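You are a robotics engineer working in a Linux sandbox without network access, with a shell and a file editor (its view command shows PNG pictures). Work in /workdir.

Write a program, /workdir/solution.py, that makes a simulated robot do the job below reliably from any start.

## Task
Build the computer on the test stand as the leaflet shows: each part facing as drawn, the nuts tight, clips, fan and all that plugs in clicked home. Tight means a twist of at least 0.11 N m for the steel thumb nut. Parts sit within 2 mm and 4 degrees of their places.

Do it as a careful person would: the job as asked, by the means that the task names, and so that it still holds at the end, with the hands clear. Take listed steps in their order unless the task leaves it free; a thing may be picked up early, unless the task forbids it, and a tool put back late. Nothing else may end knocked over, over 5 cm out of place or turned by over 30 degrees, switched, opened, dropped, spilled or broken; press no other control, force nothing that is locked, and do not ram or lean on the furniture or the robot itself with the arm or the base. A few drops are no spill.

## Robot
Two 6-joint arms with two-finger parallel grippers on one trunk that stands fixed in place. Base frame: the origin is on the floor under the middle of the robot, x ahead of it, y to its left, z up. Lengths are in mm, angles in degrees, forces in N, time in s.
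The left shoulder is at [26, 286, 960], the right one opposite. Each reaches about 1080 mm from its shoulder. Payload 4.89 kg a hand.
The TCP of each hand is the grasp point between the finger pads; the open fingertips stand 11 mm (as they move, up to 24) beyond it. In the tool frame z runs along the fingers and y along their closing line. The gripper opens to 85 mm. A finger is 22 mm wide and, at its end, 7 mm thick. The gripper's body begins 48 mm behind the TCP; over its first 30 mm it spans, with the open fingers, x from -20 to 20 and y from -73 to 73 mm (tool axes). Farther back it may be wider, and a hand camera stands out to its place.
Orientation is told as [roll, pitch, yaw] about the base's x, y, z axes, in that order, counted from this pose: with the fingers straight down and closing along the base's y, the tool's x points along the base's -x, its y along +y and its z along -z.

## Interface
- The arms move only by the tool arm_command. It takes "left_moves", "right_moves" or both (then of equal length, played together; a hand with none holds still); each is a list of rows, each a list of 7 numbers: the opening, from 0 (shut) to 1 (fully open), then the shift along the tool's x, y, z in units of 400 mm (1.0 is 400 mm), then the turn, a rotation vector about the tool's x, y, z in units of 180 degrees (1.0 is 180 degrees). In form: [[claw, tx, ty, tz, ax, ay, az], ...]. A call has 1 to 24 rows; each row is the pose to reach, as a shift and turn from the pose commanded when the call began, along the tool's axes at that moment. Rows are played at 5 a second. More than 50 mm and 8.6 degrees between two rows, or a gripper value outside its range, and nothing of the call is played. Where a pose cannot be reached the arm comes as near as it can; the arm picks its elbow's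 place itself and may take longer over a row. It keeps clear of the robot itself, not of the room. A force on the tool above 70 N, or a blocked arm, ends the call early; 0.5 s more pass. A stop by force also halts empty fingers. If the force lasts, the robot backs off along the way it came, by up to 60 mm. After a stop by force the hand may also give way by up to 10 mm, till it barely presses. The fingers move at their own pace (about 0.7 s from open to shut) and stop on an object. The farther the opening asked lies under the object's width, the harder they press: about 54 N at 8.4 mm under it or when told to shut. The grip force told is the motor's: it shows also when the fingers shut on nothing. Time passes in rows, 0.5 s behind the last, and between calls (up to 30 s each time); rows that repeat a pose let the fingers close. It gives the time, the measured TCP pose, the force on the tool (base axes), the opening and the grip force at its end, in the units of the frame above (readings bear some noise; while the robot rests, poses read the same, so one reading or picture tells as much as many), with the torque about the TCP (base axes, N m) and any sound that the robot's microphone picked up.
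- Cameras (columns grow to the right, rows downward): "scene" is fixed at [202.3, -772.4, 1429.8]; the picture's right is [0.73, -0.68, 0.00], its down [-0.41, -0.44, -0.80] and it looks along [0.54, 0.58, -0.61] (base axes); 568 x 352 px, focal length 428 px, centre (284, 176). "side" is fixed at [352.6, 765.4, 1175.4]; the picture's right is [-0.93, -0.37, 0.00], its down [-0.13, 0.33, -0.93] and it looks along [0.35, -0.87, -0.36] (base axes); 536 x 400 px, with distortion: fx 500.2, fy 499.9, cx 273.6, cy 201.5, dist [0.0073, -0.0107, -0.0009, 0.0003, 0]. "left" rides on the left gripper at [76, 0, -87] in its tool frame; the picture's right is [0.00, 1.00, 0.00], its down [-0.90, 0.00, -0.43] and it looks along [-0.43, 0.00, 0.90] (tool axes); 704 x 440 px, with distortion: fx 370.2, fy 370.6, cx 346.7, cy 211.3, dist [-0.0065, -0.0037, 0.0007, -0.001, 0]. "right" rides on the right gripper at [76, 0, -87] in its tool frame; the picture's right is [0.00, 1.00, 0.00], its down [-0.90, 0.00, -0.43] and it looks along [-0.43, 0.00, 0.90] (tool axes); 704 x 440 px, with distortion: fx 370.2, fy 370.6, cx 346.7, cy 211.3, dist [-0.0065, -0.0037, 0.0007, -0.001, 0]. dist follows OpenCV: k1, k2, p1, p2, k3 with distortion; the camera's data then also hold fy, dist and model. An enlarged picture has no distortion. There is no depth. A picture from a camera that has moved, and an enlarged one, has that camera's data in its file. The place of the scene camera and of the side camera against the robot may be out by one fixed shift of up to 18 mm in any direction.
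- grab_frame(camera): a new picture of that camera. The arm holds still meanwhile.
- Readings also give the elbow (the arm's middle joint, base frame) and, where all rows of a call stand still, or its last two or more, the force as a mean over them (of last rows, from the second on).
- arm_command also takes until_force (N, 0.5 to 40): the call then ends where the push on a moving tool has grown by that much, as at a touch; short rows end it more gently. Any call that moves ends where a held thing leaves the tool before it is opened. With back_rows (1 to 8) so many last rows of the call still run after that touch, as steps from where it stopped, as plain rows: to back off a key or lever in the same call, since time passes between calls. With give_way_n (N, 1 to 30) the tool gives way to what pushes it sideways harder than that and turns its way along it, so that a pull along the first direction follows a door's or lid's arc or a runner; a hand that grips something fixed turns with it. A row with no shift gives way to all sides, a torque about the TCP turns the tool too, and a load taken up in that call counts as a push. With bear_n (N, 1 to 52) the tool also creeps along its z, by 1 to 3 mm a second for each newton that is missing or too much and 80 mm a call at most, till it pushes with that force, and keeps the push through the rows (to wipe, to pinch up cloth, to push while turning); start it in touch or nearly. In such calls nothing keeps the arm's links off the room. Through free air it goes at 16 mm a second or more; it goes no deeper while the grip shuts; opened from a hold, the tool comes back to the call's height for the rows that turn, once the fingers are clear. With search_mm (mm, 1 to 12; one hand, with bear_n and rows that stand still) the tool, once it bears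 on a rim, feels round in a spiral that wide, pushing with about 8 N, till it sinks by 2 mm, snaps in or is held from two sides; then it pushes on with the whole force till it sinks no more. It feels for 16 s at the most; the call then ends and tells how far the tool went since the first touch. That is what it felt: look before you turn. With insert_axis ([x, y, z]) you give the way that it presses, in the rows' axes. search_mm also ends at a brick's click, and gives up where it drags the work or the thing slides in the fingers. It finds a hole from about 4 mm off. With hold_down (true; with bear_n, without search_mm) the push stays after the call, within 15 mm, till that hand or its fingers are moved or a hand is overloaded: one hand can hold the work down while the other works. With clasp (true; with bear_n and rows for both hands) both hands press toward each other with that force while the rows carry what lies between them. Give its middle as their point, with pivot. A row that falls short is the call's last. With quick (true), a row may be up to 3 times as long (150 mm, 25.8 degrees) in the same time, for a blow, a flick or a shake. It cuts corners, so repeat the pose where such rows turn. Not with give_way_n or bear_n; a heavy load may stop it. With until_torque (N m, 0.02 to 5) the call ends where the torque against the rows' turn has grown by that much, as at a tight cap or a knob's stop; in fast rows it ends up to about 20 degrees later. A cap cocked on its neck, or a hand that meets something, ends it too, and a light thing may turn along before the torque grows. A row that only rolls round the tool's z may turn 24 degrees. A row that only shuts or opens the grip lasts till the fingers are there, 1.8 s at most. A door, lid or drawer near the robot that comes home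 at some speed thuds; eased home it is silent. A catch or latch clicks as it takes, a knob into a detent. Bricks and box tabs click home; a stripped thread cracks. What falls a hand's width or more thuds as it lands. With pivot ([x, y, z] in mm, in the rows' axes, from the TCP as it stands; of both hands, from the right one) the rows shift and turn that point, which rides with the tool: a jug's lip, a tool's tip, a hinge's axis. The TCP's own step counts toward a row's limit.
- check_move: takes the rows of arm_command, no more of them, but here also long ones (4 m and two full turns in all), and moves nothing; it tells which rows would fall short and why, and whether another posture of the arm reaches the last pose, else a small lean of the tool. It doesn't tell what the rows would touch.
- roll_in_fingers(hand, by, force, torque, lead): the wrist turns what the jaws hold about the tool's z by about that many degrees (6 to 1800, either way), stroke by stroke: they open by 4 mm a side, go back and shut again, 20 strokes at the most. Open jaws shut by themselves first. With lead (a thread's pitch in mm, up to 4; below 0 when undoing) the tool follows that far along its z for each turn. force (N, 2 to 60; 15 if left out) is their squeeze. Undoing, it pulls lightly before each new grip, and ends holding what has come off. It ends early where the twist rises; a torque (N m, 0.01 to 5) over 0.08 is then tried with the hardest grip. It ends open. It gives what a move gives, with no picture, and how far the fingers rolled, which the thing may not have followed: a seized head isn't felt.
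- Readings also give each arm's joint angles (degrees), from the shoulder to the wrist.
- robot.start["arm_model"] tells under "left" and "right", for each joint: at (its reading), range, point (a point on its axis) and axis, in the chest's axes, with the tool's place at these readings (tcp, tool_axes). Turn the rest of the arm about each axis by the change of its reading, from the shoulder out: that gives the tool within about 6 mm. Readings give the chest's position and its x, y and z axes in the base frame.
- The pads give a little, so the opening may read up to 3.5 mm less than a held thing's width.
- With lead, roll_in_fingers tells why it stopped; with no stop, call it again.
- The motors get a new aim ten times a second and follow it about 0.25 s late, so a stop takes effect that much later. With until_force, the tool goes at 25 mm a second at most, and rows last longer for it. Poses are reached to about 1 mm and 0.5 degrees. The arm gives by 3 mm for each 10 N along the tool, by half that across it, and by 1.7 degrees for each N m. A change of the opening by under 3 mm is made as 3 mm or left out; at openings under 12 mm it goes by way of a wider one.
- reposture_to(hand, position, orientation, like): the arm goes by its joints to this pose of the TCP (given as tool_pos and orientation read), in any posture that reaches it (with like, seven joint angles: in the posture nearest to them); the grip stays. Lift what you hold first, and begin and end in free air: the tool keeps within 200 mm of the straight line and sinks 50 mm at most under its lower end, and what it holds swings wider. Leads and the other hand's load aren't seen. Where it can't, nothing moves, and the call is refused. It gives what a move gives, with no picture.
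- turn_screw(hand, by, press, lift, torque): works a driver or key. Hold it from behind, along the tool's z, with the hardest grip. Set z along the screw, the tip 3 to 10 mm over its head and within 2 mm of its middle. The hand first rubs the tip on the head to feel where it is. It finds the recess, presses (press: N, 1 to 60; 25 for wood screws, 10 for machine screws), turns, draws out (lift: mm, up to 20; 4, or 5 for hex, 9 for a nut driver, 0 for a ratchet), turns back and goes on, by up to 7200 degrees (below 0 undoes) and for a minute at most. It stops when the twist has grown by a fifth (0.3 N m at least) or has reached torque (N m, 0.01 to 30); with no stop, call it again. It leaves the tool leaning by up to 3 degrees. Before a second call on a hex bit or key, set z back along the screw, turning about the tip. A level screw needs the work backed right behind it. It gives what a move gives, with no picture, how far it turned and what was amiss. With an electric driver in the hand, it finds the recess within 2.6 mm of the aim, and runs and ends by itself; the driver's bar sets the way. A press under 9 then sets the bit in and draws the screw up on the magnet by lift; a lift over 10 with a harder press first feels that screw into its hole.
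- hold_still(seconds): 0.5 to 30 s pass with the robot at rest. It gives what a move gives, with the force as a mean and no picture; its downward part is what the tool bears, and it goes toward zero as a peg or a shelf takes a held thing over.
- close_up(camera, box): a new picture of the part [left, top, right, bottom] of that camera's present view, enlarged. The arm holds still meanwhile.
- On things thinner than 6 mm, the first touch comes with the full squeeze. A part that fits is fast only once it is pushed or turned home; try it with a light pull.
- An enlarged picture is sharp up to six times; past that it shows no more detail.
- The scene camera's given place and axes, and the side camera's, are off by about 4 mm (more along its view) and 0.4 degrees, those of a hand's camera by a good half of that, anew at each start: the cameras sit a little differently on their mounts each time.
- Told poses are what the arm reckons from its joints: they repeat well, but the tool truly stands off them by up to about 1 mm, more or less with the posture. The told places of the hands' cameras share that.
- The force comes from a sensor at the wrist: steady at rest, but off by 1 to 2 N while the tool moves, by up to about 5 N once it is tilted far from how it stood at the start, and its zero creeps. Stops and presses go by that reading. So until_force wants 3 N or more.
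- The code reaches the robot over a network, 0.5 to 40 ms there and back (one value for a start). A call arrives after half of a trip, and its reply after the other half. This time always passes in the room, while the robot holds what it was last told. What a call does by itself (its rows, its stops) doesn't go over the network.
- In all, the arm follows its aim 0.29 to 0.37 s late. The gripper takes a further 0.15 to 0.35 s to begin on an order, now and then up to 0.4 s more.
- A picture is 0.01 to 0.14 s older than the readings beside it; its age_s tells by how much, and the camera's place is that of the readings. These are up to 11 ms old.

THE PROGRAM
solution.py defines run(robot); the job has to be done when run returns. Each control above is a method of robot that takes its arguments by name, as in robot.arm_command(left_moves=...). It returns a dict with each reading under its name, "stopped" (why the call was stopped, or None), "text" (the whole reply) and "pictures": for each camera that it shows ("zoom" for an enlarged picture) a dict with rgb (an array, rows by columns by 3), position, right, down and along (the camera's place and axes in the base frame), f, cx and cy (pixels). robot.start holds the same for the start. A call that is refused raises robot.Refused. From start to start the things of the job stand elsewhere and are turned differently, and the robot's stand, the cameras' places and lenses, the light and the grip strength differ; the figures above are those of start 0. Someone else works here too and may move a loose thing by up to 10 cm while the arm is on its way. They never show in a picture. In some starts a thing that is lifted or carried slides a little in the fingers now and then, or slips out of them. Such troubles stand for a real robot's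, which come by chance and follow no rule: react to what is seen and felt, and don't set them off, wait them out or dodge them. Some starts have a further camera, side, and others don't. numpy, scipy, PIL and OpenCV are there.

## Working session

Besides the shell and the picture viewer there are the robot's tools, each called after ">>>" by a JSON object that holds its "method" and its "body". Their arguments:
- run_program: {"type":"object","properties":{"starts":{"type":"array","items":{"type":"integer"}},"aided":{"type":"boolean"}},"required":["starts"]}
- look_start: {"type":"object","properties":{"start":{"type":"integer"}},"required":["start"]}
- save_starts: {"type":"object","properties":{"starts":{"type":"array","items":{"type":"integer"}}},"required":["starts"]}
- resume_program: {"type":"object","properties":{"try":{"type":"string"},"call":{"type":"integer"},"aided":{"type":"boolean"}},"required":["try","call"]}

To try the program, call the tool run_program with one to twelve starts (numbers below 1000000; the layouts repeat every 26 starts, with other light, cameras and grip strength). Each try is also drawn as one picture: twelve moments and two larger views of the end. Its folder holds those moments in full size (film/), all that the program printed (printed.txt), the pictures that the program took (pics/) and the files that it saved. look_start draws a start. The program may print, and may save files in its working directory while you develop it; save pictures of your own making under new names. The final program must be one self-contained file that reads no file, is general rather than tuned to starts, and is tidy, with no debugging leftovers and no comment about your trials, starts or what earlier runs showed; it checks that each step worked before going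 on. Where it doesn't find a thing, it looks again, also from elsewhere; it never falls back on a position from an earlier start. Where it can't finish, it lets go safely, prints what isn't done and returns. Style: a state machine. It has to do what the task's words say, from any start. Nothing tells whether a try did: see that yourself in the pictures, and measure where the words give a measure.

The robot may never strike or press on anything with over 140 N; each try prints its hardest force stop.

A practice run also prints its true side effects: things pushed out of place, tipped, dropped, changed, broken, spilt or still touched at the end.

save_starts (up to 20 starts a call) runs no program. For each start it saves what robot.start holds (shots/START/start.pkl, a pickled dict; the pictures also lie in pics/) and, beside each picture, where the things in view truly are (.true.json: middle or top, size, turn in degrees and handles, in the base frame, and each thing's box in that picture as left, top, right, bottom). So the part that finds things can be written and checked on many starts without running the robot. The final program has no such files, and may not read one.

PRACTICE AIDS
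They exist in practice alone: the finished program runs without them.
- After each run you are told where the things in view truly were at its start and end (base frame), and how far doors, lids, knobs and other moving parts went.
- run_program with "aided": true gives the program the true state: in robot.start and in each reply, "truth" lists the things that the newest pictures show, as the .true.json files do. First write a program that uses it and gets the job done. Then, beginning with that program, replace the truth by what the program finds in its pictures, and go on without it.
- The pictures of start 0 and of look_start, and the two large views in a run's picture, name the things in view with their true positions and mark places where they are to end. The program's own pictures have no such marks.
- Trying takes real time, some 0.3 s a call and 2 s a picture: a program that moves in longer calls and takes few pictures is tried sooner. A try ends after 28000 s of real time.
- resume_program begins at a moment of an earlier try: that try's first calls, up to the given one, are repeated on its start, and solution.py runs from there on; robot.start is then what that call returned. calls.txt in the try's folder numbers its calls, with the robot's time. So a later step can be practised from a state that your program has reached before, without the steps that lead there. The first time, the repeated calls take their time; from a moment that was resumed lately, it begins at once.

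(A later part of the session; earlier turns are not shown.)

View /workdir/v/a.png

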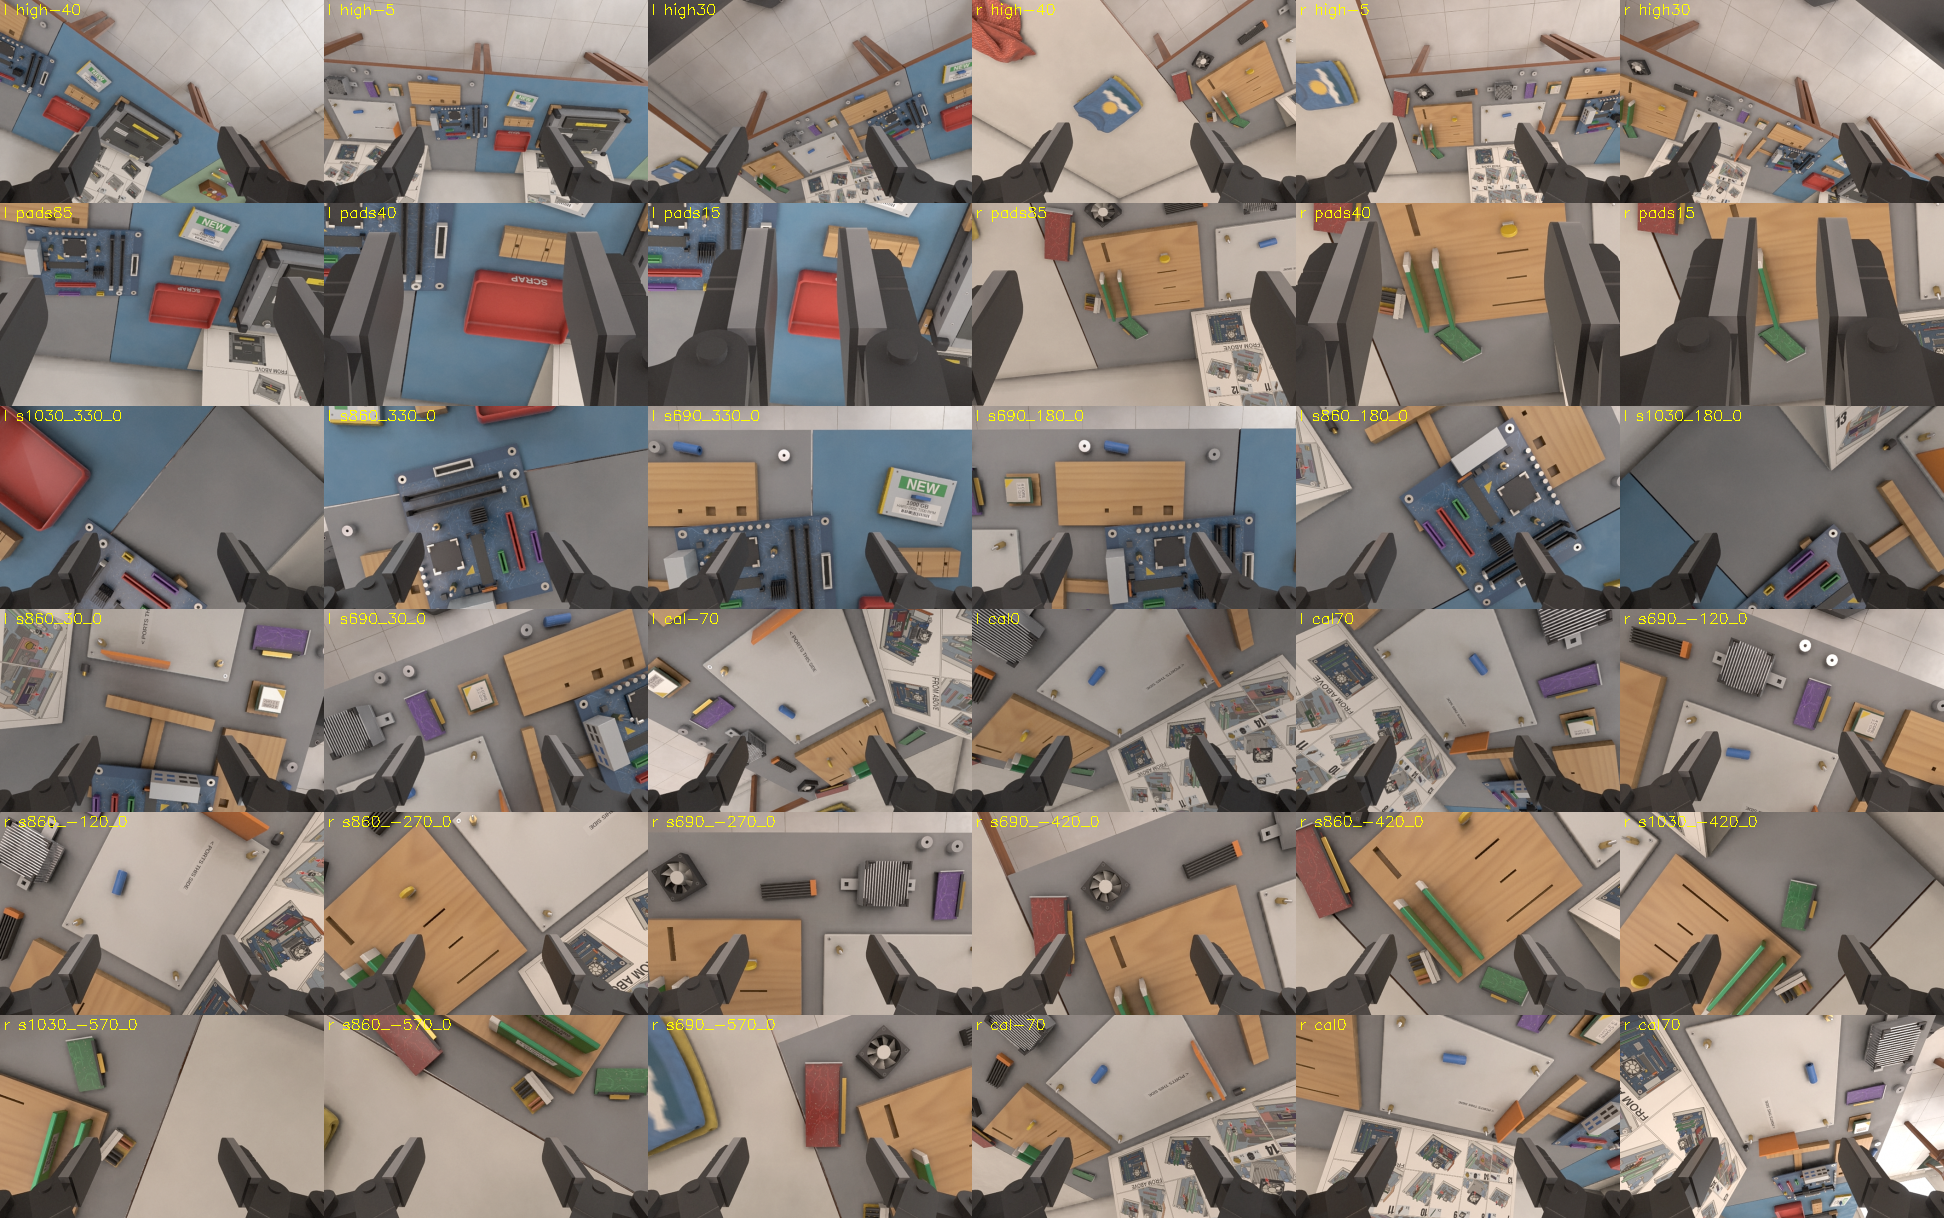

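>>> {"method": "run_program", "body": {"starts": [1,2,3,4,5,6,7,8,10,11,12,13], "aided": true}}

```text
start 1: the program ran to its end; ended at 140 s after 81 calls; force stops 0; side effects: none; picture: runs/013_start1/film.png
truly, at the start (base frame, mm): mainboard middle [866.0, 203.0, 769.0], turned -90.0 degrees; processor middle [711.0, 21.0, 756.0], turned 15.0 degrees; finned cooler middle [680.0, -163.0, 758.0], turned -180.0 degrees; steel thumb nut middle [663.0, 156.0, 757.0], turned 120.0 degrees; steel thumb nut middle [657.0, 288.0, 745.0], turned -19.0 degrees; steel thumb nut middle [744.0, 115.0, 757.0], turned 90.0 degrees; steel thumb nut middle [880.0, -108.0, 751.0], turned -22.0 degrees; storage stick middle [648.0, -66.0, 745.0], turned -102.0 degrees; cooler clip middle [778.0, 56.0, 746.0], turned -116.0 degrees; cooler clip middle [837.0, -191.0, 752.0], turned -97.0 degrees; cooler fan middle [672.0, -414.0, 747.0], turned -155.0 degrees; desktop memory module middle [890.0, -453.0, 764.0], turned -90.0 degrees; desktop memory module middle [890.0, -491.0, 764.0], turned -90.0 degrees; power module middle [706.0, -329.0, 745.0], turned 37.0 degrees; network card middle [934.0, -174.0, 750.0], turned -171.0 degrees; graphics card middle [725.0, -271.0, 757.0], turned -2.0 degrees
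truly, at the end (base frame, mm): mainboard middle [866.0, 203.0, 769.0], turned -90.0 degrees; processor middle [711.0, 21.0, 756.0], turned 15.0 degrees; finned cooler middle [680.0, -163.0, 758.0], turned -180.0 degrees; steel thumb nut middle [663.0, 156.0, 757.0], turned 120.0 degrees; steel thumb nut middle [657.0, 288.0, 745.0], turned -19.0 degrees; steel thumb nut middle [744.0, 115.0, 757.0], turned 90.0 degrees; steel thumb nut middle [880.0, -108.0, 751.0], turned -22.0 degrees; storage stick middle [648.0, -66.0, 745.0], turned -102.0 degrees; cooler clip middle [778.0, 56.0, 746.0], turned -116.0 degrees; cooler clip middle [837.0, -191.0, 752.0], turned -97.0 degrees; cooler fan middle [672.0, -414.0, 747.0], turned -155.0 degrees; desktop memory module middle [890.0, -453.0, 764.0], turned -90.0 degrees; desktop memory module middle [890.0, -491.0, 764.0], turned -90.0 degrees; power module middle [706.0, -329.0, 745.0], turned 37.0 degrees; network card middle [934.0, -174.0, 750.0], turned -171.0 degrees; graphics card middle [725.0, -271.0, 757.0], turned -2.0 degrees
left [ 433.  286. 1202.] True
right [ 433. -286. 1202.] True
left over [] 36 94.27652430534363 1.435011927

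start 2: the program ran to its end; ended at 134 s after 81 calls; force stops 0; side effects: none; picture: runs/013_start2/film.png
truly, at the start (base frame, mm): mainboard middle [885.0, 155.0, 769.0], turned -90.0 degrees; processor middle [690.0, 4.0, 756.0], turned -3.0 degrees; finned cooler middle [663.0, -100.0, 758.0], turned -90.0 degrees; steel thumb nut middle [887.0, -117.0, 751.0], turned 159.0 degrees; steel thumb nut middle [767.0, 187.0, 745.0], turned -64.0 degrees; steel thumb nut middle [684.0, 327.0, 745.0], turned -120.0 degrees; steel thumb nut middle [627.0, 28.0, 745.0], turned 48.0 degrees; storage stick middle [701.0, -306.0, 745.0], turned -92.0 degrees; cooler clip middle [750.0, 29.0, 746.0], turned 65.0 degrees; cooler clip middle [768.0, 233.0, 746.0], turned -136.0 degrees; cooler fan middle [675.0, -208.0, 747.0], turned 158.0 degrees; desktop memory module middle [890.0, -453.0, 764.0], turned -90.0 degrees; desktop memory module middle [890.0, -491.0, 764.0], turned -90.0 degrees; power module middle [662.0, -407.0, 745.0], turned 160.0 degrees; network card middle [670.0, -545.0, 744.0], turned 176.0 degrees; graphics card middle [816.0, -142.0, 754.0], turned 93.0 degrees
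truly, at the end (base frame, mm): mainboard middle [885.0, 155.0, 769.0], turned -90.0 degrees; processor middle [690.0, 4.0, 756.0], turned -3.0 degrees; finned cooler middle [663.0, -100.0, 758.0], turned -90.0 degrees; steel thumb nut middle [887.0, -117.0, 751.0], turned 159.0 degrees; steel thumb nut middle [767.0, 187.0, 745.0], turned -64.0 degrees; steel thumb nut middle [684.0, 327.0, 745.0], turned -120.0 degrees; steel thumb nut middle [627.0, 28.0, 745.0], turned 48.0 degrees; storage stick middle [701.0, -306.0, 745.0], turned -92.0 degrees; cooler clip middle [750.0, 29.0, 746.0], turned 65.0 degrees; cooler clip middle [768.0, 233.0, 746.0], turned -136.0 degrees; cooler fan middle [675.0, -208.0, 747.0], turned 158.0 degrees; desktop memory module middle [890.0, -453.0, 764.0], turned -90.0 degrees; desktop memory module middle [890.0, -491.0, 764.0], turned -90.0 degrees; power module middle [662.0, -407.0, 745.0], turned 160.0 degrees; network card middle [670.0, -545.0, 744.0], turned 176.0 degrees; graphics card middle [816.0, -142.0, 754.0], turned 93.0 degrees
left [ 433.  286. 1202.] True
right [ 433. -286. 1202.] True
left over [] 36 90.5944709777832 1.422162988

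start 3: the program ran to its end; ended at 135 s after 81 calls; force stops 0; side effects: none; picture: runs/013_start3/film.png
truly, at the start (base frame, mm): mainboard middle [883.0, 263.0, 766.0], turned -180.0 degrees; processor middle [697.0, -3.0, 756.0], turned 5.0 degrees; finned cooler middle [693.0, -106.0, 758.0], turned -92.0 degrees; steel thumb nut middle [767.0, 75.0, 747.0], turned -75.0 degrees; steel thumb nut middle [842.0, -42.0, 751.0], turned 102.0 degrees; steel thumb nut middle [909.0, -99.0, 751.0], turned 5.0 degrees; steel thumb nut middle [735.0, 289.0, 745.0], turned 105.0 degrees; storage stick middle [680.0, -366.0, 745.0], turned 91.0 degrees; cooler clip middle [685.0, 295.0, 746.0], turned 61.0 degrees; cooler clip middle [830.0, 40.0, 746.0], turned -111.0 degrees; cooler fan middle [682.0, -245.0, 747.0], turned 139.0 degrees; desktop memory module middle [890.0, -453.0, 764.0], turned -90.0 degrees; desktop memory module middle [890.0, -491.0, 764.0], turned -90.0 degrees; power module middle [652.0, -366.0, 749.0], turned -179.0 degrees; network card middle [807.0, -175.0, 750.0], turned -136.0 degrees; graphics card middle [855.0, -577.0, 748.0], turned -27.0 degrees
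truly, at the end (base frame, mm): mainboard middle [883.0, 263.0, 766.0], turned -180.0 degrees; processor middle [697.0, -3.0, 756.0], turned 5.0 degrees; finned cooler middle [693.0, -106.0, 758.0], turned -92.0 degrees; steel thumb nut middle [767.0, 75.0, 747.0], turned -75.0 degrees; steel thumb nut middle [842.0, -42.0, 751.0], turned 102.0 degrees; steel thumb nut middle [909.0, -99.0, 751.0], turned 5.0 degrees; steel thumb nut middle [735.0, 289.0, 745.0], turned 105.0 degrees; storage stick middle [680.0, -366.0, 745.0], turned 91.0 degrees; cooler clip middle [685.0, 295.0, 746.0], turned 61.0 degrees; cooler clip middle [830.0, 40.0, 746.0], turned -111.0 degrees; cooler fan middle [682.0, -245.0, 747.0], turned 139.0 degrees; desktop memory module middle [890.0, -453.0, 764.0], turned -90.0 degrees; desktop memory module middle [890.0, -491.0, 764.0], turned -90.0 degrees; power module middle [652.0, -366.0, 749.0], turned -179.0 degrees; network card middle [807.0, -175.0, 750.0], turned -136.0 degrees; graphics card middle [855.0, -577.0, 748.0], turned -27.0 degrees
left [ 433.  286. 1201.] True
right [ 434. -286. 1201.] True
left over [] 36 89.9911880493164 1.422006257

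start 4: the program ran to its end; ended at 134 s after 81 calls; force stops 0; side effects: none; picture: runs/013_start4/film.png
truly, at the start (base frame, mm): mainboard middle [885.0, 155.0, 769.0], turned -90.0 degrees; processor middle [698.0, 21.0, 756.0], turned 27.0 degrees; finned cooler middle [654.0, -88.0, 758.0], turned -142.0 degrees; steel thumb nut middle [638.0, 159.0, 745.0], turned 152.0 degrees; steel thumb nut middle [764.0, 236.0, 745.0], turned -63.0 degrees; steel thumb nut middle [872.0, -115.0, 751.0], turned 176.0 degrees; steel thumb nut middle [833.0, -88.0, 751.0], turned -49.0 degrees; storage stick middle [700.0, -337.0, 745.0], turned -78.0 degrees; cooler clip middle [635.0, 279.0, 746.0], turned -36.0 degrees; cooler clip middle [707.0, 288.0, 746.0], turned -140.0 degrees; cooler fan middle [684.0, -194.0, 747.0], turned -79.0 degrees; desktop memory module middle [890.0, -453.0, 764.0], turned -90.0 degrees; desktop memory module middle [890.0, -491.0, 764.0], turned -90.0 degrees; power module middle [949.0, -259.0, 748.0], turned -90.0 degrees; network card middle [700.0, -571.0, 744.0], turned -44.0 degrees; graphics card middle [1039.0, -420.0, 748.0], turned 87.0 degrees
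truly, at the end (base frame, mm): mainboard middle [885.0, 155.0, 769.0], turned -90.0 degrees; processor middle [698.0, 21.0, 756.0], turned 27.0 degrees; finned cooler middle [654.0, -88.0, 758.0], turned -142.0 degrees; steel thumb nut middle [638.0, 159.0, 745.0], turned 152.0 degrees; steel thumb nut middle [764.0, 236.0, 745.0], turned -63.0 degrees; steel thumb nut middle [872.0, -115.0, 751.0], turned 176.0 degrees; steel thumb nut middle [833.0, -88.0, 751.0], turned -49.0 degrees; storage stick middle [700.0, -337.0, 745.0], turned -78.0 degrees; cooler clip middle [635.0, 279.0, 746.0], turned -36.0 degrees; cooler clip middle [707.0, 288.0, 746.0], turned -140.0 degrees; cooler fan middle [684.0, -194.0, 747.0], turned -79.0 degrees; desktop memory module middle [890.0, -453.0, 764.0], turned -90.0 degrees; desktop memory module middle [890.0, -491.0, 764.0], turned -90.0 degrees; power module middle [949.0, -259.0, 748.0], turned -90.0 degrees; network card middle [700.0, -571.0, 744.0], turned -44.0 degrees; graphics card middle [1039.0, -420.0, 748.0], turned 87.0 degrees
left [ 433.  286. 1202.] True
right [ 433. -286. 1202.] True
left over [] 36 90.7839822769165 1.468668039

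start 5: the program ran to its end; ended at 137 s after 81 calls; force stops 0; side effects: none; picture: runs/013_start5/film.png
truly, at the start (base frame, mm): mainboard middle [933.0, 248.0, 769.0], turned 99.0 degrees; processor middle [694.0, -4.0, 756.0], turned 19.0 degrees; finned cooler middle [687.0, -108.0, 758.0], turned -81.0 degrees; steel thumb nut middle [626.0, 42.0, 745.0], turned 118.0 degrees; steel thumb nut middle [871.0, -110.0, 751.0], turned 63.0 degrees; steel thumb nut middle [787.0, 87.0, 745.0], turned -12.0 degrees; steel thumb nut middle [664.0, 298.0, 745.0], turned -77.0 degrees; storage stick middle [663.0, -348.0, 745.0], turned -100.0 degrees; cooler clip middle [764.0, 247.0, 746.0], turned 87.0 degrees; cooler clip middle [763.0, -26.0, 752.0], turned 120.0 degrees; cooler fan middle [663.0, -242.0, 747.0], turned -83.0 degrees; desktop memory module middle [890.0, -453.0, 764.0], turned -90.0 degrees; desktop memory module middle [890.0, -491.0, 764.0], turned -90.0 degrees; power module middle [669.0, -434.0, 745.0], turned 56.0 degrees; network card middle [751.0, -219.0, 745.0], turned 72.0 degrees; graphics card middle [757.0, -561.0, 748.0], turned 11.0 degrees
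truly, at the end (base frame, mm): mainboard middle [933.0, 248.0, 769.0], turned 99.0 degrees; processor middle [694.0, -4.0, 756.0], turned 19.0 degrees; finned cooler middle [687.0, -108.0, 758.0], turned -81.0 degrees; steel thumb nut middle [626.0, 42.0, 745.0], turned 118.0 degrees; steel thumb nut middle [871.0, -110.0, 751.0], turned 63.0 degrees; steel thumb nut middle [787.0, 87.0, 745.0], turned -12.0 degrees; steel thumb nut middle [664.0, 298.0, 745.0], turned -77.0 degrees; storage stick middle [663.0, -348.0, 745.0], turned -100.0 degrees; cooler clip middle [764.0, 247.0, 746.0], turned 87.0 degrees; cooler clip middle [763.0, -26.0, 752.0], turned 120.0 degrees; cooler fan middle [663.0, -242.0, 747.0], turned -83.0 degrees; desktop memory module middle [890.0, -453.0, 764.0], turned -90.0 degrees; desktop memory module middle [890.0, -491.0, 764.0], turned -90.0 degrees; power module middle [669.0, -434.0, 745.0], turned 56.0 degrees; network card middle [751.0, -219.0, 745.0], turned 72.0 degrees; graphics card middle [757.0, -561.0, 748.0], turned 11.0 degrees
left [ 433.  286. 1202.] True
right [ 433. -286. 1202.] True
left over [] 36 91.24529337882996 1.478750355

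start 6: the program ran to its end; ended at 132 s after 81 calls; force stops 0; side effects: none; picture: runs/013_start6/film.png
truly, at the start (base frame, mm): mainboard middle [924.0, 251.0, 768.0], turned -74.0 degrees; processor middle [701.0, 3.0, 756.0], turned -9.0 degrees; finned cooler middle [691.0, -134.0, 758.0], turned -170.0 degrees; steel thumb nut middle [831.0, -18.0, 751.0], turned 100.0 degrees; steel thumb nut middle [959.0, 45.0, 745.0], turned 83.0 degrees; steel thumb nut middle [887.0, -31.0, 751.0], turned 22.0 degrees; steel thumb nut middle [815.0, -174.0, 751.0], turned 101.0 degrees; storage stick middle [679.0, -358.0, 745.0], turned 30.0 degrees; cooler clip middle [639.0, -42.0, 746.0], turned 177.0 degrees; cooler clip middle [703.0, 295.0, 746.0], turned -34.0 degrees; cooler fan middle [685.0, -228.0, 747.0], turned -98.0 degrees; desktop memory module middle [890.0, -453.0, 764.0], turned -90.0 degrees; desktop memory module middle [890.0, -491.0, 764.0], turned -90.0 degrees; power module middle [1073.0, -397.0, 745.0], turned 164.0 degrees; network card middle [706.0, -454.0, 749.0], turned -56.0 degrees; graphics card middle [729.0, -548.0, 748.0], turned 172.0 degrees
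truly, at the end (base frame, mm): mainboard middle [924.0, 251.0, 768.0], turned -74.0 degrees; processor middle [701.0, 3.0, 756.0], turned -9.0 degrees; finned cooler middle [691.0, -134.0, 758.0], turned -170.0 degrees; steel thumb nut middle [831.0, -18.0, 751.0], turned 100.0 degrees; steel thumb nut middle [959.0, 45.0, 745.0], turned 83.0 degrees; steel thumb nut middle [887.0, -31.0, 751.0], turned 22.0 degrees; steel thumb nut middle [815.0, -174.0, 751.0], turned 101.0 degrees; storage stick middle [679.0, -358.0, 745.0], turned 30.0 degrees; cooler clip middle [639.0, -42.0, 746.0], turned 177.0 degrees; cooler clip middle [703.0, 295.0, 746.0], turned -34.0 degrees; cooler fan middle [685.0, -228.0, 747.0], turned -98.0 degrees; desktop memory module middle [890.0, -453.0, 764.0], turned -90.0 degrees; desktop memory module middle [890.0, -491.0, 764.0], turned -90.0 degrees; power module middle [1073.0, -397.0, 745.0], turned 164.0 degrees; network card middle [706.0, -454.0, 749.0], turned -56.0 degrees; graphics card middle [729.0, -548.0, 748.0], turned 172.0 degrees
left [ 433.  286. 1202.] True
right [ 433. -286. 1202.] True
left over [] 36 88.26610922813416 1.412666027

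start 7: the program ran to its end; ended at 141 s after 82 calls; force stops 0; side effects: none; picture: runs/013_start7/film.png
truly, at the start (base frame, mm): mainboard middle [975.0, 203.0, 769.0], turned 116.0 degrees; processor middle [762.0, -52.0, 756.0], turned -16.0 degrees; finned cooler middle [728.0, -181.0, 758.0], turned 175.0 degrees; steel thumb nut middle [784.0, 48.0, 757.0], turned -102.0 degrees; steel thumb nut middle [674.0, 276.0, 745.0], turned 125.0 degrees; steel thumb nut middle [867.0, -8.0, 745.0], turned -94.0 degrees; steel thumb nut middle [788.0, 88.0, 757.0], turned -54.0 degrees; storage stick middle [709.0, -437.0, 745.0], turned 177.0 degrees; cooler clip middle [695.0, 99.0, 746.0], turned 87.0 degrees; cooler clip middle [772.0, 278.0, 746.0], turned 117.0 degrees; cooler fan middle [722.0, -329.0, 747.0], turned 14.0 degrees; desktop memory module middle [940.0, -503.0, 764.0], turned -90.0 degrees; desktop memory module middle [940.0, -541.0, 764.0], turned -90.0 degrees; power module middle [833.0, -603.0, 745.0], turned 125.0 degrees; network card middle [911.0, -188.0, 750.0], turned -114.0 degrees; graphics card middle [917.0, -104.0, 754.0], turned -176.0 degrees
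truly, at the end (base frame, mm): mainboard middle [975.0, 203.0, 769.0], turned 116.0 degrees; processor middle [762.0, -52.0, 756.0], turned -16.0 degrees; finned cooler middle [728.0, -181.0, 758.0], turned 175.0 degrees; steel thumb nut middle [784.0, 48.0, 757.0], turned -102.0 degrees; steel thumb nut middle [674.0, 276.0, 745.0], turned 125.0 degrees; steel thumb nut middle [867.0, -8.0, 745.0], turned -94.0 degrees; steel thumb nut middle [788.0, 88.0, 757.0], turned -54.0 degrees; storage stick middle [709.0, -437.0, 745.0], turned 177.0 degrees; cooler clip middle [695.0, 99.0, 746.0], turned 87.0 degrees; cooler clip middle [772.0, 278.0, 746.0], turned 117.0 degrees; cooler fan middle [722.0, -329.0, 747.0], turned 14.0 degrees; desktop memory module middle [940.0, -503.0, 764.0], turned -90.0 degrees; desktop memory module middle [940.0, -541.0, 764.0], turned -90.0 degrees; power module middle [833.0, -603.0, 745.0], turned 125.0 degrees; network card middle [911.0, -188.0, 750.0], turned -114.0 degrees; graphics card middle [917.0, -104.0, 754.0], turned -176.0 degrees
left [ 433.  286. 1202.] True
right [ 434. -286. 1202.] True
left over [] 36 95.68770623207092 1.482245624

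start 8: the program ran to its end; ended at 135 s after 81 calls; force stops 0; side effects: none; picture: runs/013_start8/film.png
truly, at the start (base frame, mm): mainboard middle [873.0, 128.0, 769.0], turned -94.0 degrees; processor middle [689.0, -21.0, 756.0], turned -26.0 degrees; finned cooler middle [647.0, -134.0, 758.0], turned 146.0 degrees; steel thumb nut middle [628.0, -25.0, 745.0], turned -38.0 degrees; steel thumb nut middle [679.0, 253.0, 757.0], turned 111.0 degrees; steel thumb nut middle [802.0, -151.0, 751.0], turned 63.0 degrees; storage stick middle [685.0, -299.0, 745.0], turned 101.0 degrees; cooler clip middle [699.0, 302.0, 746.0], turned -30.0 degrees; cooler clip middle [645.0, 291.0, 746.0], turned -84.0 degrees; cooler fan middle [650.0, -443.0, 747.0], turned -92.0 degrees; desktop memory module middle [890.0, -453.0, 764.0], turned -90.0 degrees; desktop memory module middle [890.0, -491.0, 764.0], turned -90.0 degrees; power module middle [662.0, -526.0, 745.0], turned 170.0 degrees; network card middle [906.0, -141.0, 750.0], turned 158.0 degrees; graphics card middle [941.0, -352.0, 777.0], turned -90.0 degrees; diagnostic card middle [655.0, -380.0, 744.0], turned 174.0 degrees
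truly, at the end (base frame, mm): mainboard middle [873.0, 128.0, 769.0], turned -94.0 degrees; processor middle [689.0, -21.0, 756.0], turned -26.0 degrees; finned cooler middle [647.0, -134.0, 758.0], turned 146.0 degrees; steel thumb nut middle [934.0, -51.0, 751.0], turned 90.0 degrees; steel thumb nut middle [628.0, -25.0, 745.0], turned -38.0 degrees; steel thumb nut middle [679.0, 253.0, 757.0], turned 111.0 degrees; steel thumb nut middle [802.0, -151.0, 751.0], turned 63.0 degrees; storage stick middle [685.0, -299.0, 745.0], turned 101.0 degrees; cooler clip middle [699.0, 302.0, 746.0], turned -30.0 degrees; cooler clip middle [645.0, 291.0, 746.0], turned -84.0 degrees; cooler fan middle [650.0, -443.0, 747.0], turned -92.0 degrees; desktop memory module middle [890.0, -453.0, 764.0], turned -90.0 degrees; desktop memory module middle [890.0, -491.0, 764.0], turned -90.0 degrees; power module middle [662.0, -526.0, 745.0], turned 170.0 degrees; network card middle [906.0, -141.0, 750.0], turned 158.0 degrees; graphics card middle [941.0, -352.0, 777.0], turned -90.0 degrees
left [ 433.  286. 1202.] True
right [ 434. -286. 1202.] True
left over [] 36 91.19841599464417 1.404913877

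start 10: the program ran to its end; ended at 135 s after 81 calls; force stops 0; side effects: none; picture: runs/013_start10/film.png
truly, at the start (base frame, mm): mainboard middle [932.0, 245.0, 767.0], turned 99.0 degrees; processor middle [669.0, 18.0, 756.0], turned -9.0 degrees; finned cooler middle [685.0, -98.0, 758.0], turned -79.0 degrees; steel thumb nut middle [690.0, 288.0, 745.0], turned -56.0 degrees; steel thumb nut middle [637.0, 169.0, 745.0], turned -90.0 degrees; steel thumb nut middle [725.0, 12.0, 745.0], turned 100.0 degrees; steel thumb nut middle [626.0, 132.0, 745.0], turned -32.0 degrees; storage stick middle [663.0, -394.0, 745.0], turned -113.0 degrees; cooler clip middle [645.0, 308.0, 746.0], turned -107.0 degrees; cooler clip middle [837.0, -100.0, 752.0], turned 77.0 degrees; cooler fan middle [674.0, -246.0, 747.0], turned -94.0 degrees; desktop memory module middle [890.0, -453.0, 764.0], turned -90.0 degrees; desktop memory module middle [890.0, -491.0, 764.0], turned -90.0 degrees; power module middle [784.0, -559.0, 745.0], turned -108.0 degrees; network card middle [857.0, -213.0, 750.0], turned 134.0 degrees; graphics card middle [712.0, -523.0, 749.0], turned -89.0 degrees
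truly, at the end (base frame, mm): mainboard middle [932.0, 245.0, 767.0], turned 99.0 degrees; processor middle [669.0, 18.0, 756.0], turned -9.0 degrees; finned cooler middle [685.0, -98.0, 758.0], turned -79.0 degrees; steel thumb nut middle [690.0, 288.0, 745.0], turned -56.0 degrees; steel thumb nut middle [637.0, 169.0, 745.0], turned -90.0 degrees; steel thumb nut middle [725.0, 12.0, 745.0], turned 100.0 degrees; steel thumb nut middle [626.0, 132.0, 745.0], turned -32.0 degrees; storage stick middle [663.0, -394.0, 745.0], turned -113.0 degrees; cooler clip middle [645.0, 308.0, 746.0], turned -107.0 degrees; cooler clip middle [837.0, -100.0, 752.0], turned 77.0 degrees; cooler fan middle [674.0, -246.0, 747.0], turned -94.0 degrees; desktop memory module middle [890.0, -453.0, 764.0], turned -90.0 degrees; desktop memory module middle [890.0, -491.0, 764.0], turned -90.0 degrees; power module middle [784.0, -559.0, 745.0], turned -108.0 degrees; network card middle [857.0, -213.0, 750.0], turned 134.0 degrees; graphics card middle [712.0, -523.0, 749.0], turned -89.0 degrees
left [ 433.  286. 1202.] True
right [ 433. -286. 1202.] True
left over [] 36 90.35617160797119 1.387296444

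start 11: the program ran to its end; ended at 135 s after 81 calls; force stops 0; side effects: none; picture: runs/013_start11/film.png
truly, at the start (base frame, mm): mainboard middle [885.0, 155.0, 769.0], turned -90.0 degrees; processor middle [702.0, 12.0, 756.0], turned 4.0 degrees; finned cooler middle [669.0, -91.0, 758.0], turned 54.0 degrees; steel thumb nut middle [737.0, 293.0, 745.0], turned 73.0 degrees; steel thumb nut middle [683.0, 155.0, 757.0], turned 37.0 degrees; steel thumb nut middle [833.0, -91.0, 751.0], turned 157.0 degrees; steel thumb nut middle [629.0, 219.0, 745.0], turned -131.0 degrees; storage stick middle [652.0, -375.0, 745.0], turned -97.0 degrees; cooler clip middle [769.0, 72.0, 746.0], turned -88.0 degrees; cooler clip middle [676.0, 303.0, 746.0], turned -73.0 degrees; cooler fan middle [682.0, -220.0, 747.0], turned -122.0 degrees; desktop memory module middle [844.0, -472.0, 764.0], turned -87.0 degrees; desktop memory module middle [846.0, -510.0, 764.0], turned -87.0 degrees; power module middle [885.0, -230.0, 751.0], turned -30.0 degrees; network card middle [1002.0, -451.0, 744.0], turned -36.0 degrees; graphics card middle [890.0, -369.0, 777.0], turned -87.0 degrees
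truly, at the end (base frame, mm): mainboard middle [885.0, 155.0, 769.0], turned -90.0 degrees; processor middle [702.0, 12.0, 756.0], turned 4.0 degrees; finned cooler middle [669.0, -91.0, 758.0], turned 54.0 degrees; steel thumb nut middle [737.0, 293.0, 745.0], turned 73.0 degrees; steel thumb nut middle [683.0, 155.0, 757.0], turned 37.0 degrees; steel thumb nut middle [833.0, -91.0, 751.0], turned 157.0 degrees; steel thumb nut middle [629.0, 219.0, 745.0], turned -131.0 degrees; storage stick middle [652.0, -375.0, 745.0], turned -97.0 degrees; cooler clip middle [769.0, 72.0, 746.0], turned -88.0 degrees; cooler clip middle [676.0, 303.0, 746.0], turned -73.0 degrees; cooler fan middle [682.0, -220.0, 747.0], turned -122.0 degrees; desktop memory module middle [844.0, -472.0, 764.0], turned -87.0 degrees; desktop memory module middle [846.0, -510.0, 764.0], turned -87.0 degrees; power module middle [885.0, -230.0, 751.0], turned -30.0 degrees; network card middle [1002.0, -451.0, 744.0], turned -36.0 degrees; graphics card middle [890.0, -369.0, 777.0], turned -87.0 degrees
left [ 433.  286. 1201.] True
right [ 434. -286. 1201.] True
left over [] 36 96.21795225143433 1.394237458

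start 12: the program ran to its end; ended at 134 s after 81 calls; force stops 0; side effects: none; picture: runs/013_start12/film.png
truly, at the start (base frame, mm): mainboard middle [871.0, 164.0, 769.0], turned -96.0 degrees; processor middle [716.0, 13.0, 756.0], turned 0.0 degrees; finned cooler middle [680.0, -88.0, 758.0], turned -101.0 degrees; steel thumb nut middle [612.0, 211.0, 745.0], turned -51.0 degrees; steel thumb nut middle [898.0, -21.0, 751.0], turned -100.0 degrees; steel thumb nut middle [802.0, -38.0, 751.0], turned 44.0 degrees; steel thumb nut middle [833.0, -181.0, 751.0], turned -152.0 degrees; storage stick middle [661.0, -357.0, 745.0], turned 108.0 degrees; cooler clip middle [727.0, 297.0, 746.0], turned 160.0 degrees; cooler clip middle [952.0, -52.0, 752.0], turned -129.0 degrees; cooler fan middle [681.0, -209.0, 747.0], turned -161.0 degrees; desktop memory module middle [890.0, -453.0, 764.0], turned -90.0 degrees; desktop memory module middle [890.0, -491.0, 764.0], turned -90.0 degrees; power module middle [1041.0, -412.0, 745.0], turned -102.0 degrees; network card middle [850.0, -108.0, 750.0], turned 131.0 degrees; graphics card middle [858.0, -576.0, 748.0], turned 58.0 degrees
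truly, at the end (base frame, mm): mainboard middle [871.0, 164.0, 769.0], turned -96.0 degrees; processor middle [716.0, 13.0, 756.0], turned 0.0 degrees; finned cooler middle [680.0, -88.0, 758.0], turned -101.0 degrees; steel thumb nut middle [612.0, 211.0, 745.0], turned -51.0 degrees; steel thumb nut middle [898.0, -21.0, 751.0], turned -100.0 degrees; steel thumb nut middle [802.0, -38.0, 751.0], turned 44.0 degrees; steel thumb nut middle [833.0, -181.0, 751.0], turned -152.0 degrees; storage stick middle [661.0, -357.0, 745.0], turned 108.0 degrees; cooler clip middle [727.0, 297.0, 746.0], turned 160.0 degrees; cooler clip middle [952.0, -52.0, 752.0], turned -129.0 degrees; cooler fan middle [681.0, -209.0, 747.0], turned -161.0 degrees; desktop memory module middle [890.0, -453.0, 764.0], turned -90.0 degrees; desktop memory module middle [890.0, -491.0, 764.0], turned -90.0 degrees; power module middle [1041.0, -412.0, 745.0], turned -102.0 degrees; network card middle [850.0, -108.0, 750.0], turned 131.0 degrees; graphics card middle [858.0, -576.0, 748.0], turned 58.0 degrees
left [ 433.  286. 1202.] True
right [ 434. -286. 1202.] True
left over [] 36 90.60273885726929 1.443164729

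start 13: the program ran to its end; ended at 134 s after 81 calls; force stops 0; side effects: none; picture: runs/013_start13/film.png
truly, at the start (base frame, mm): mainboard middle [876.0, 173.0, 769.0], turned -92.0 degrees; processor middle [665.0, 5.0, 756.0], turned -16.0 degrees; finned cooler middle [712.0, -105.0, 758.0], turned -87.0 degrees; steel thumb nut middle [751.0, 310.0, 745.0], turned -119.0 degrees; steel thumb nut middle [640.0, 131.0, 745.0], turned 46.0 degrees; steel thumb nut middle [702.0, 195.0, 757.0], turned 1.0 degrees; steel thumb nut middle [655.0, -204.0, 745.0], turned -21.0 degrees; storage stick middle [667.0, -317.0, 745.0], turned -110.0 degrees; cooler clip middle [781.0, 18.0, 750.0], turned 110.0 degrees; cooler clip middle [753.0, -17.0, 750.0], turned -155.0 degrees; cooler fan middle [711.0, -204.0, 747.0], turned -7.0 degrees; desktop memory module middle [890.0, -453.0, 764.0], turned -90.0 degrees; desktop memory module middle [890.0, -491.0, 764.0], turned -90.0 degrees; power module middle [680.0, -466.0, 745.0], turned 166.0 degrees; network card middle [918.0, -254.0, 747.0], turned 176.0 degrees; graphics card middle [697.0, -355.0, 750.0], turned 52.0 degrees
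truly, at the end (base frame, mm): mainboard middle [876.0, 173.0, 769.0], turned -92.0 degrees; processor middle [665.0, 5.0, 756.0], turned -16.0 degrees; finned cooler middle [712.0, -105.0, 758.0], turned -87.0 degrees; steel thumb nut middle [751.0, 310.0, 745.0], turned -119.0 degrees; steel thumb nut middle [640.0, 131.0, 745.0], turned 46.0 degrees; steel thumb nut middle [702.0, 195.0, 757.0], turned 1.0 degrees; steel thumb nut middle [655.0, -204.0, 745.0], turned -21.0 degrees; storage stick middle [667.0, -317.0, 745.0], turned -110.0 degrees; cooler clip middle [781.0, 18.0, 750.0], turned 110.0 degrees; cooler clip middle [753.0, -17.0, 750.0], turned -155.0 degrees; cooler fan middle [711.0, -204.0, 747.0], turned -7.0 degrees; desktop memory module middle [890.0, -453.0, 764.0], turned -90.0 degrees; desktop memory module middle [890.0, -491.0, 764.0], turned -90.0 degrees; power module middle [680.0, -466.0, 745.0], turned 166.0 degrees; network card middle [918.0, -254.0, 747.0], turned 176.0 degrees; graphics card middle [697.0, -355.0, 750.0], turned 52.0 degrees
left [ 433.  286. 1202.] True
right [ 433. -286. 1202.] True
left over [] 36 91.18817973136902 1.520714464
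```

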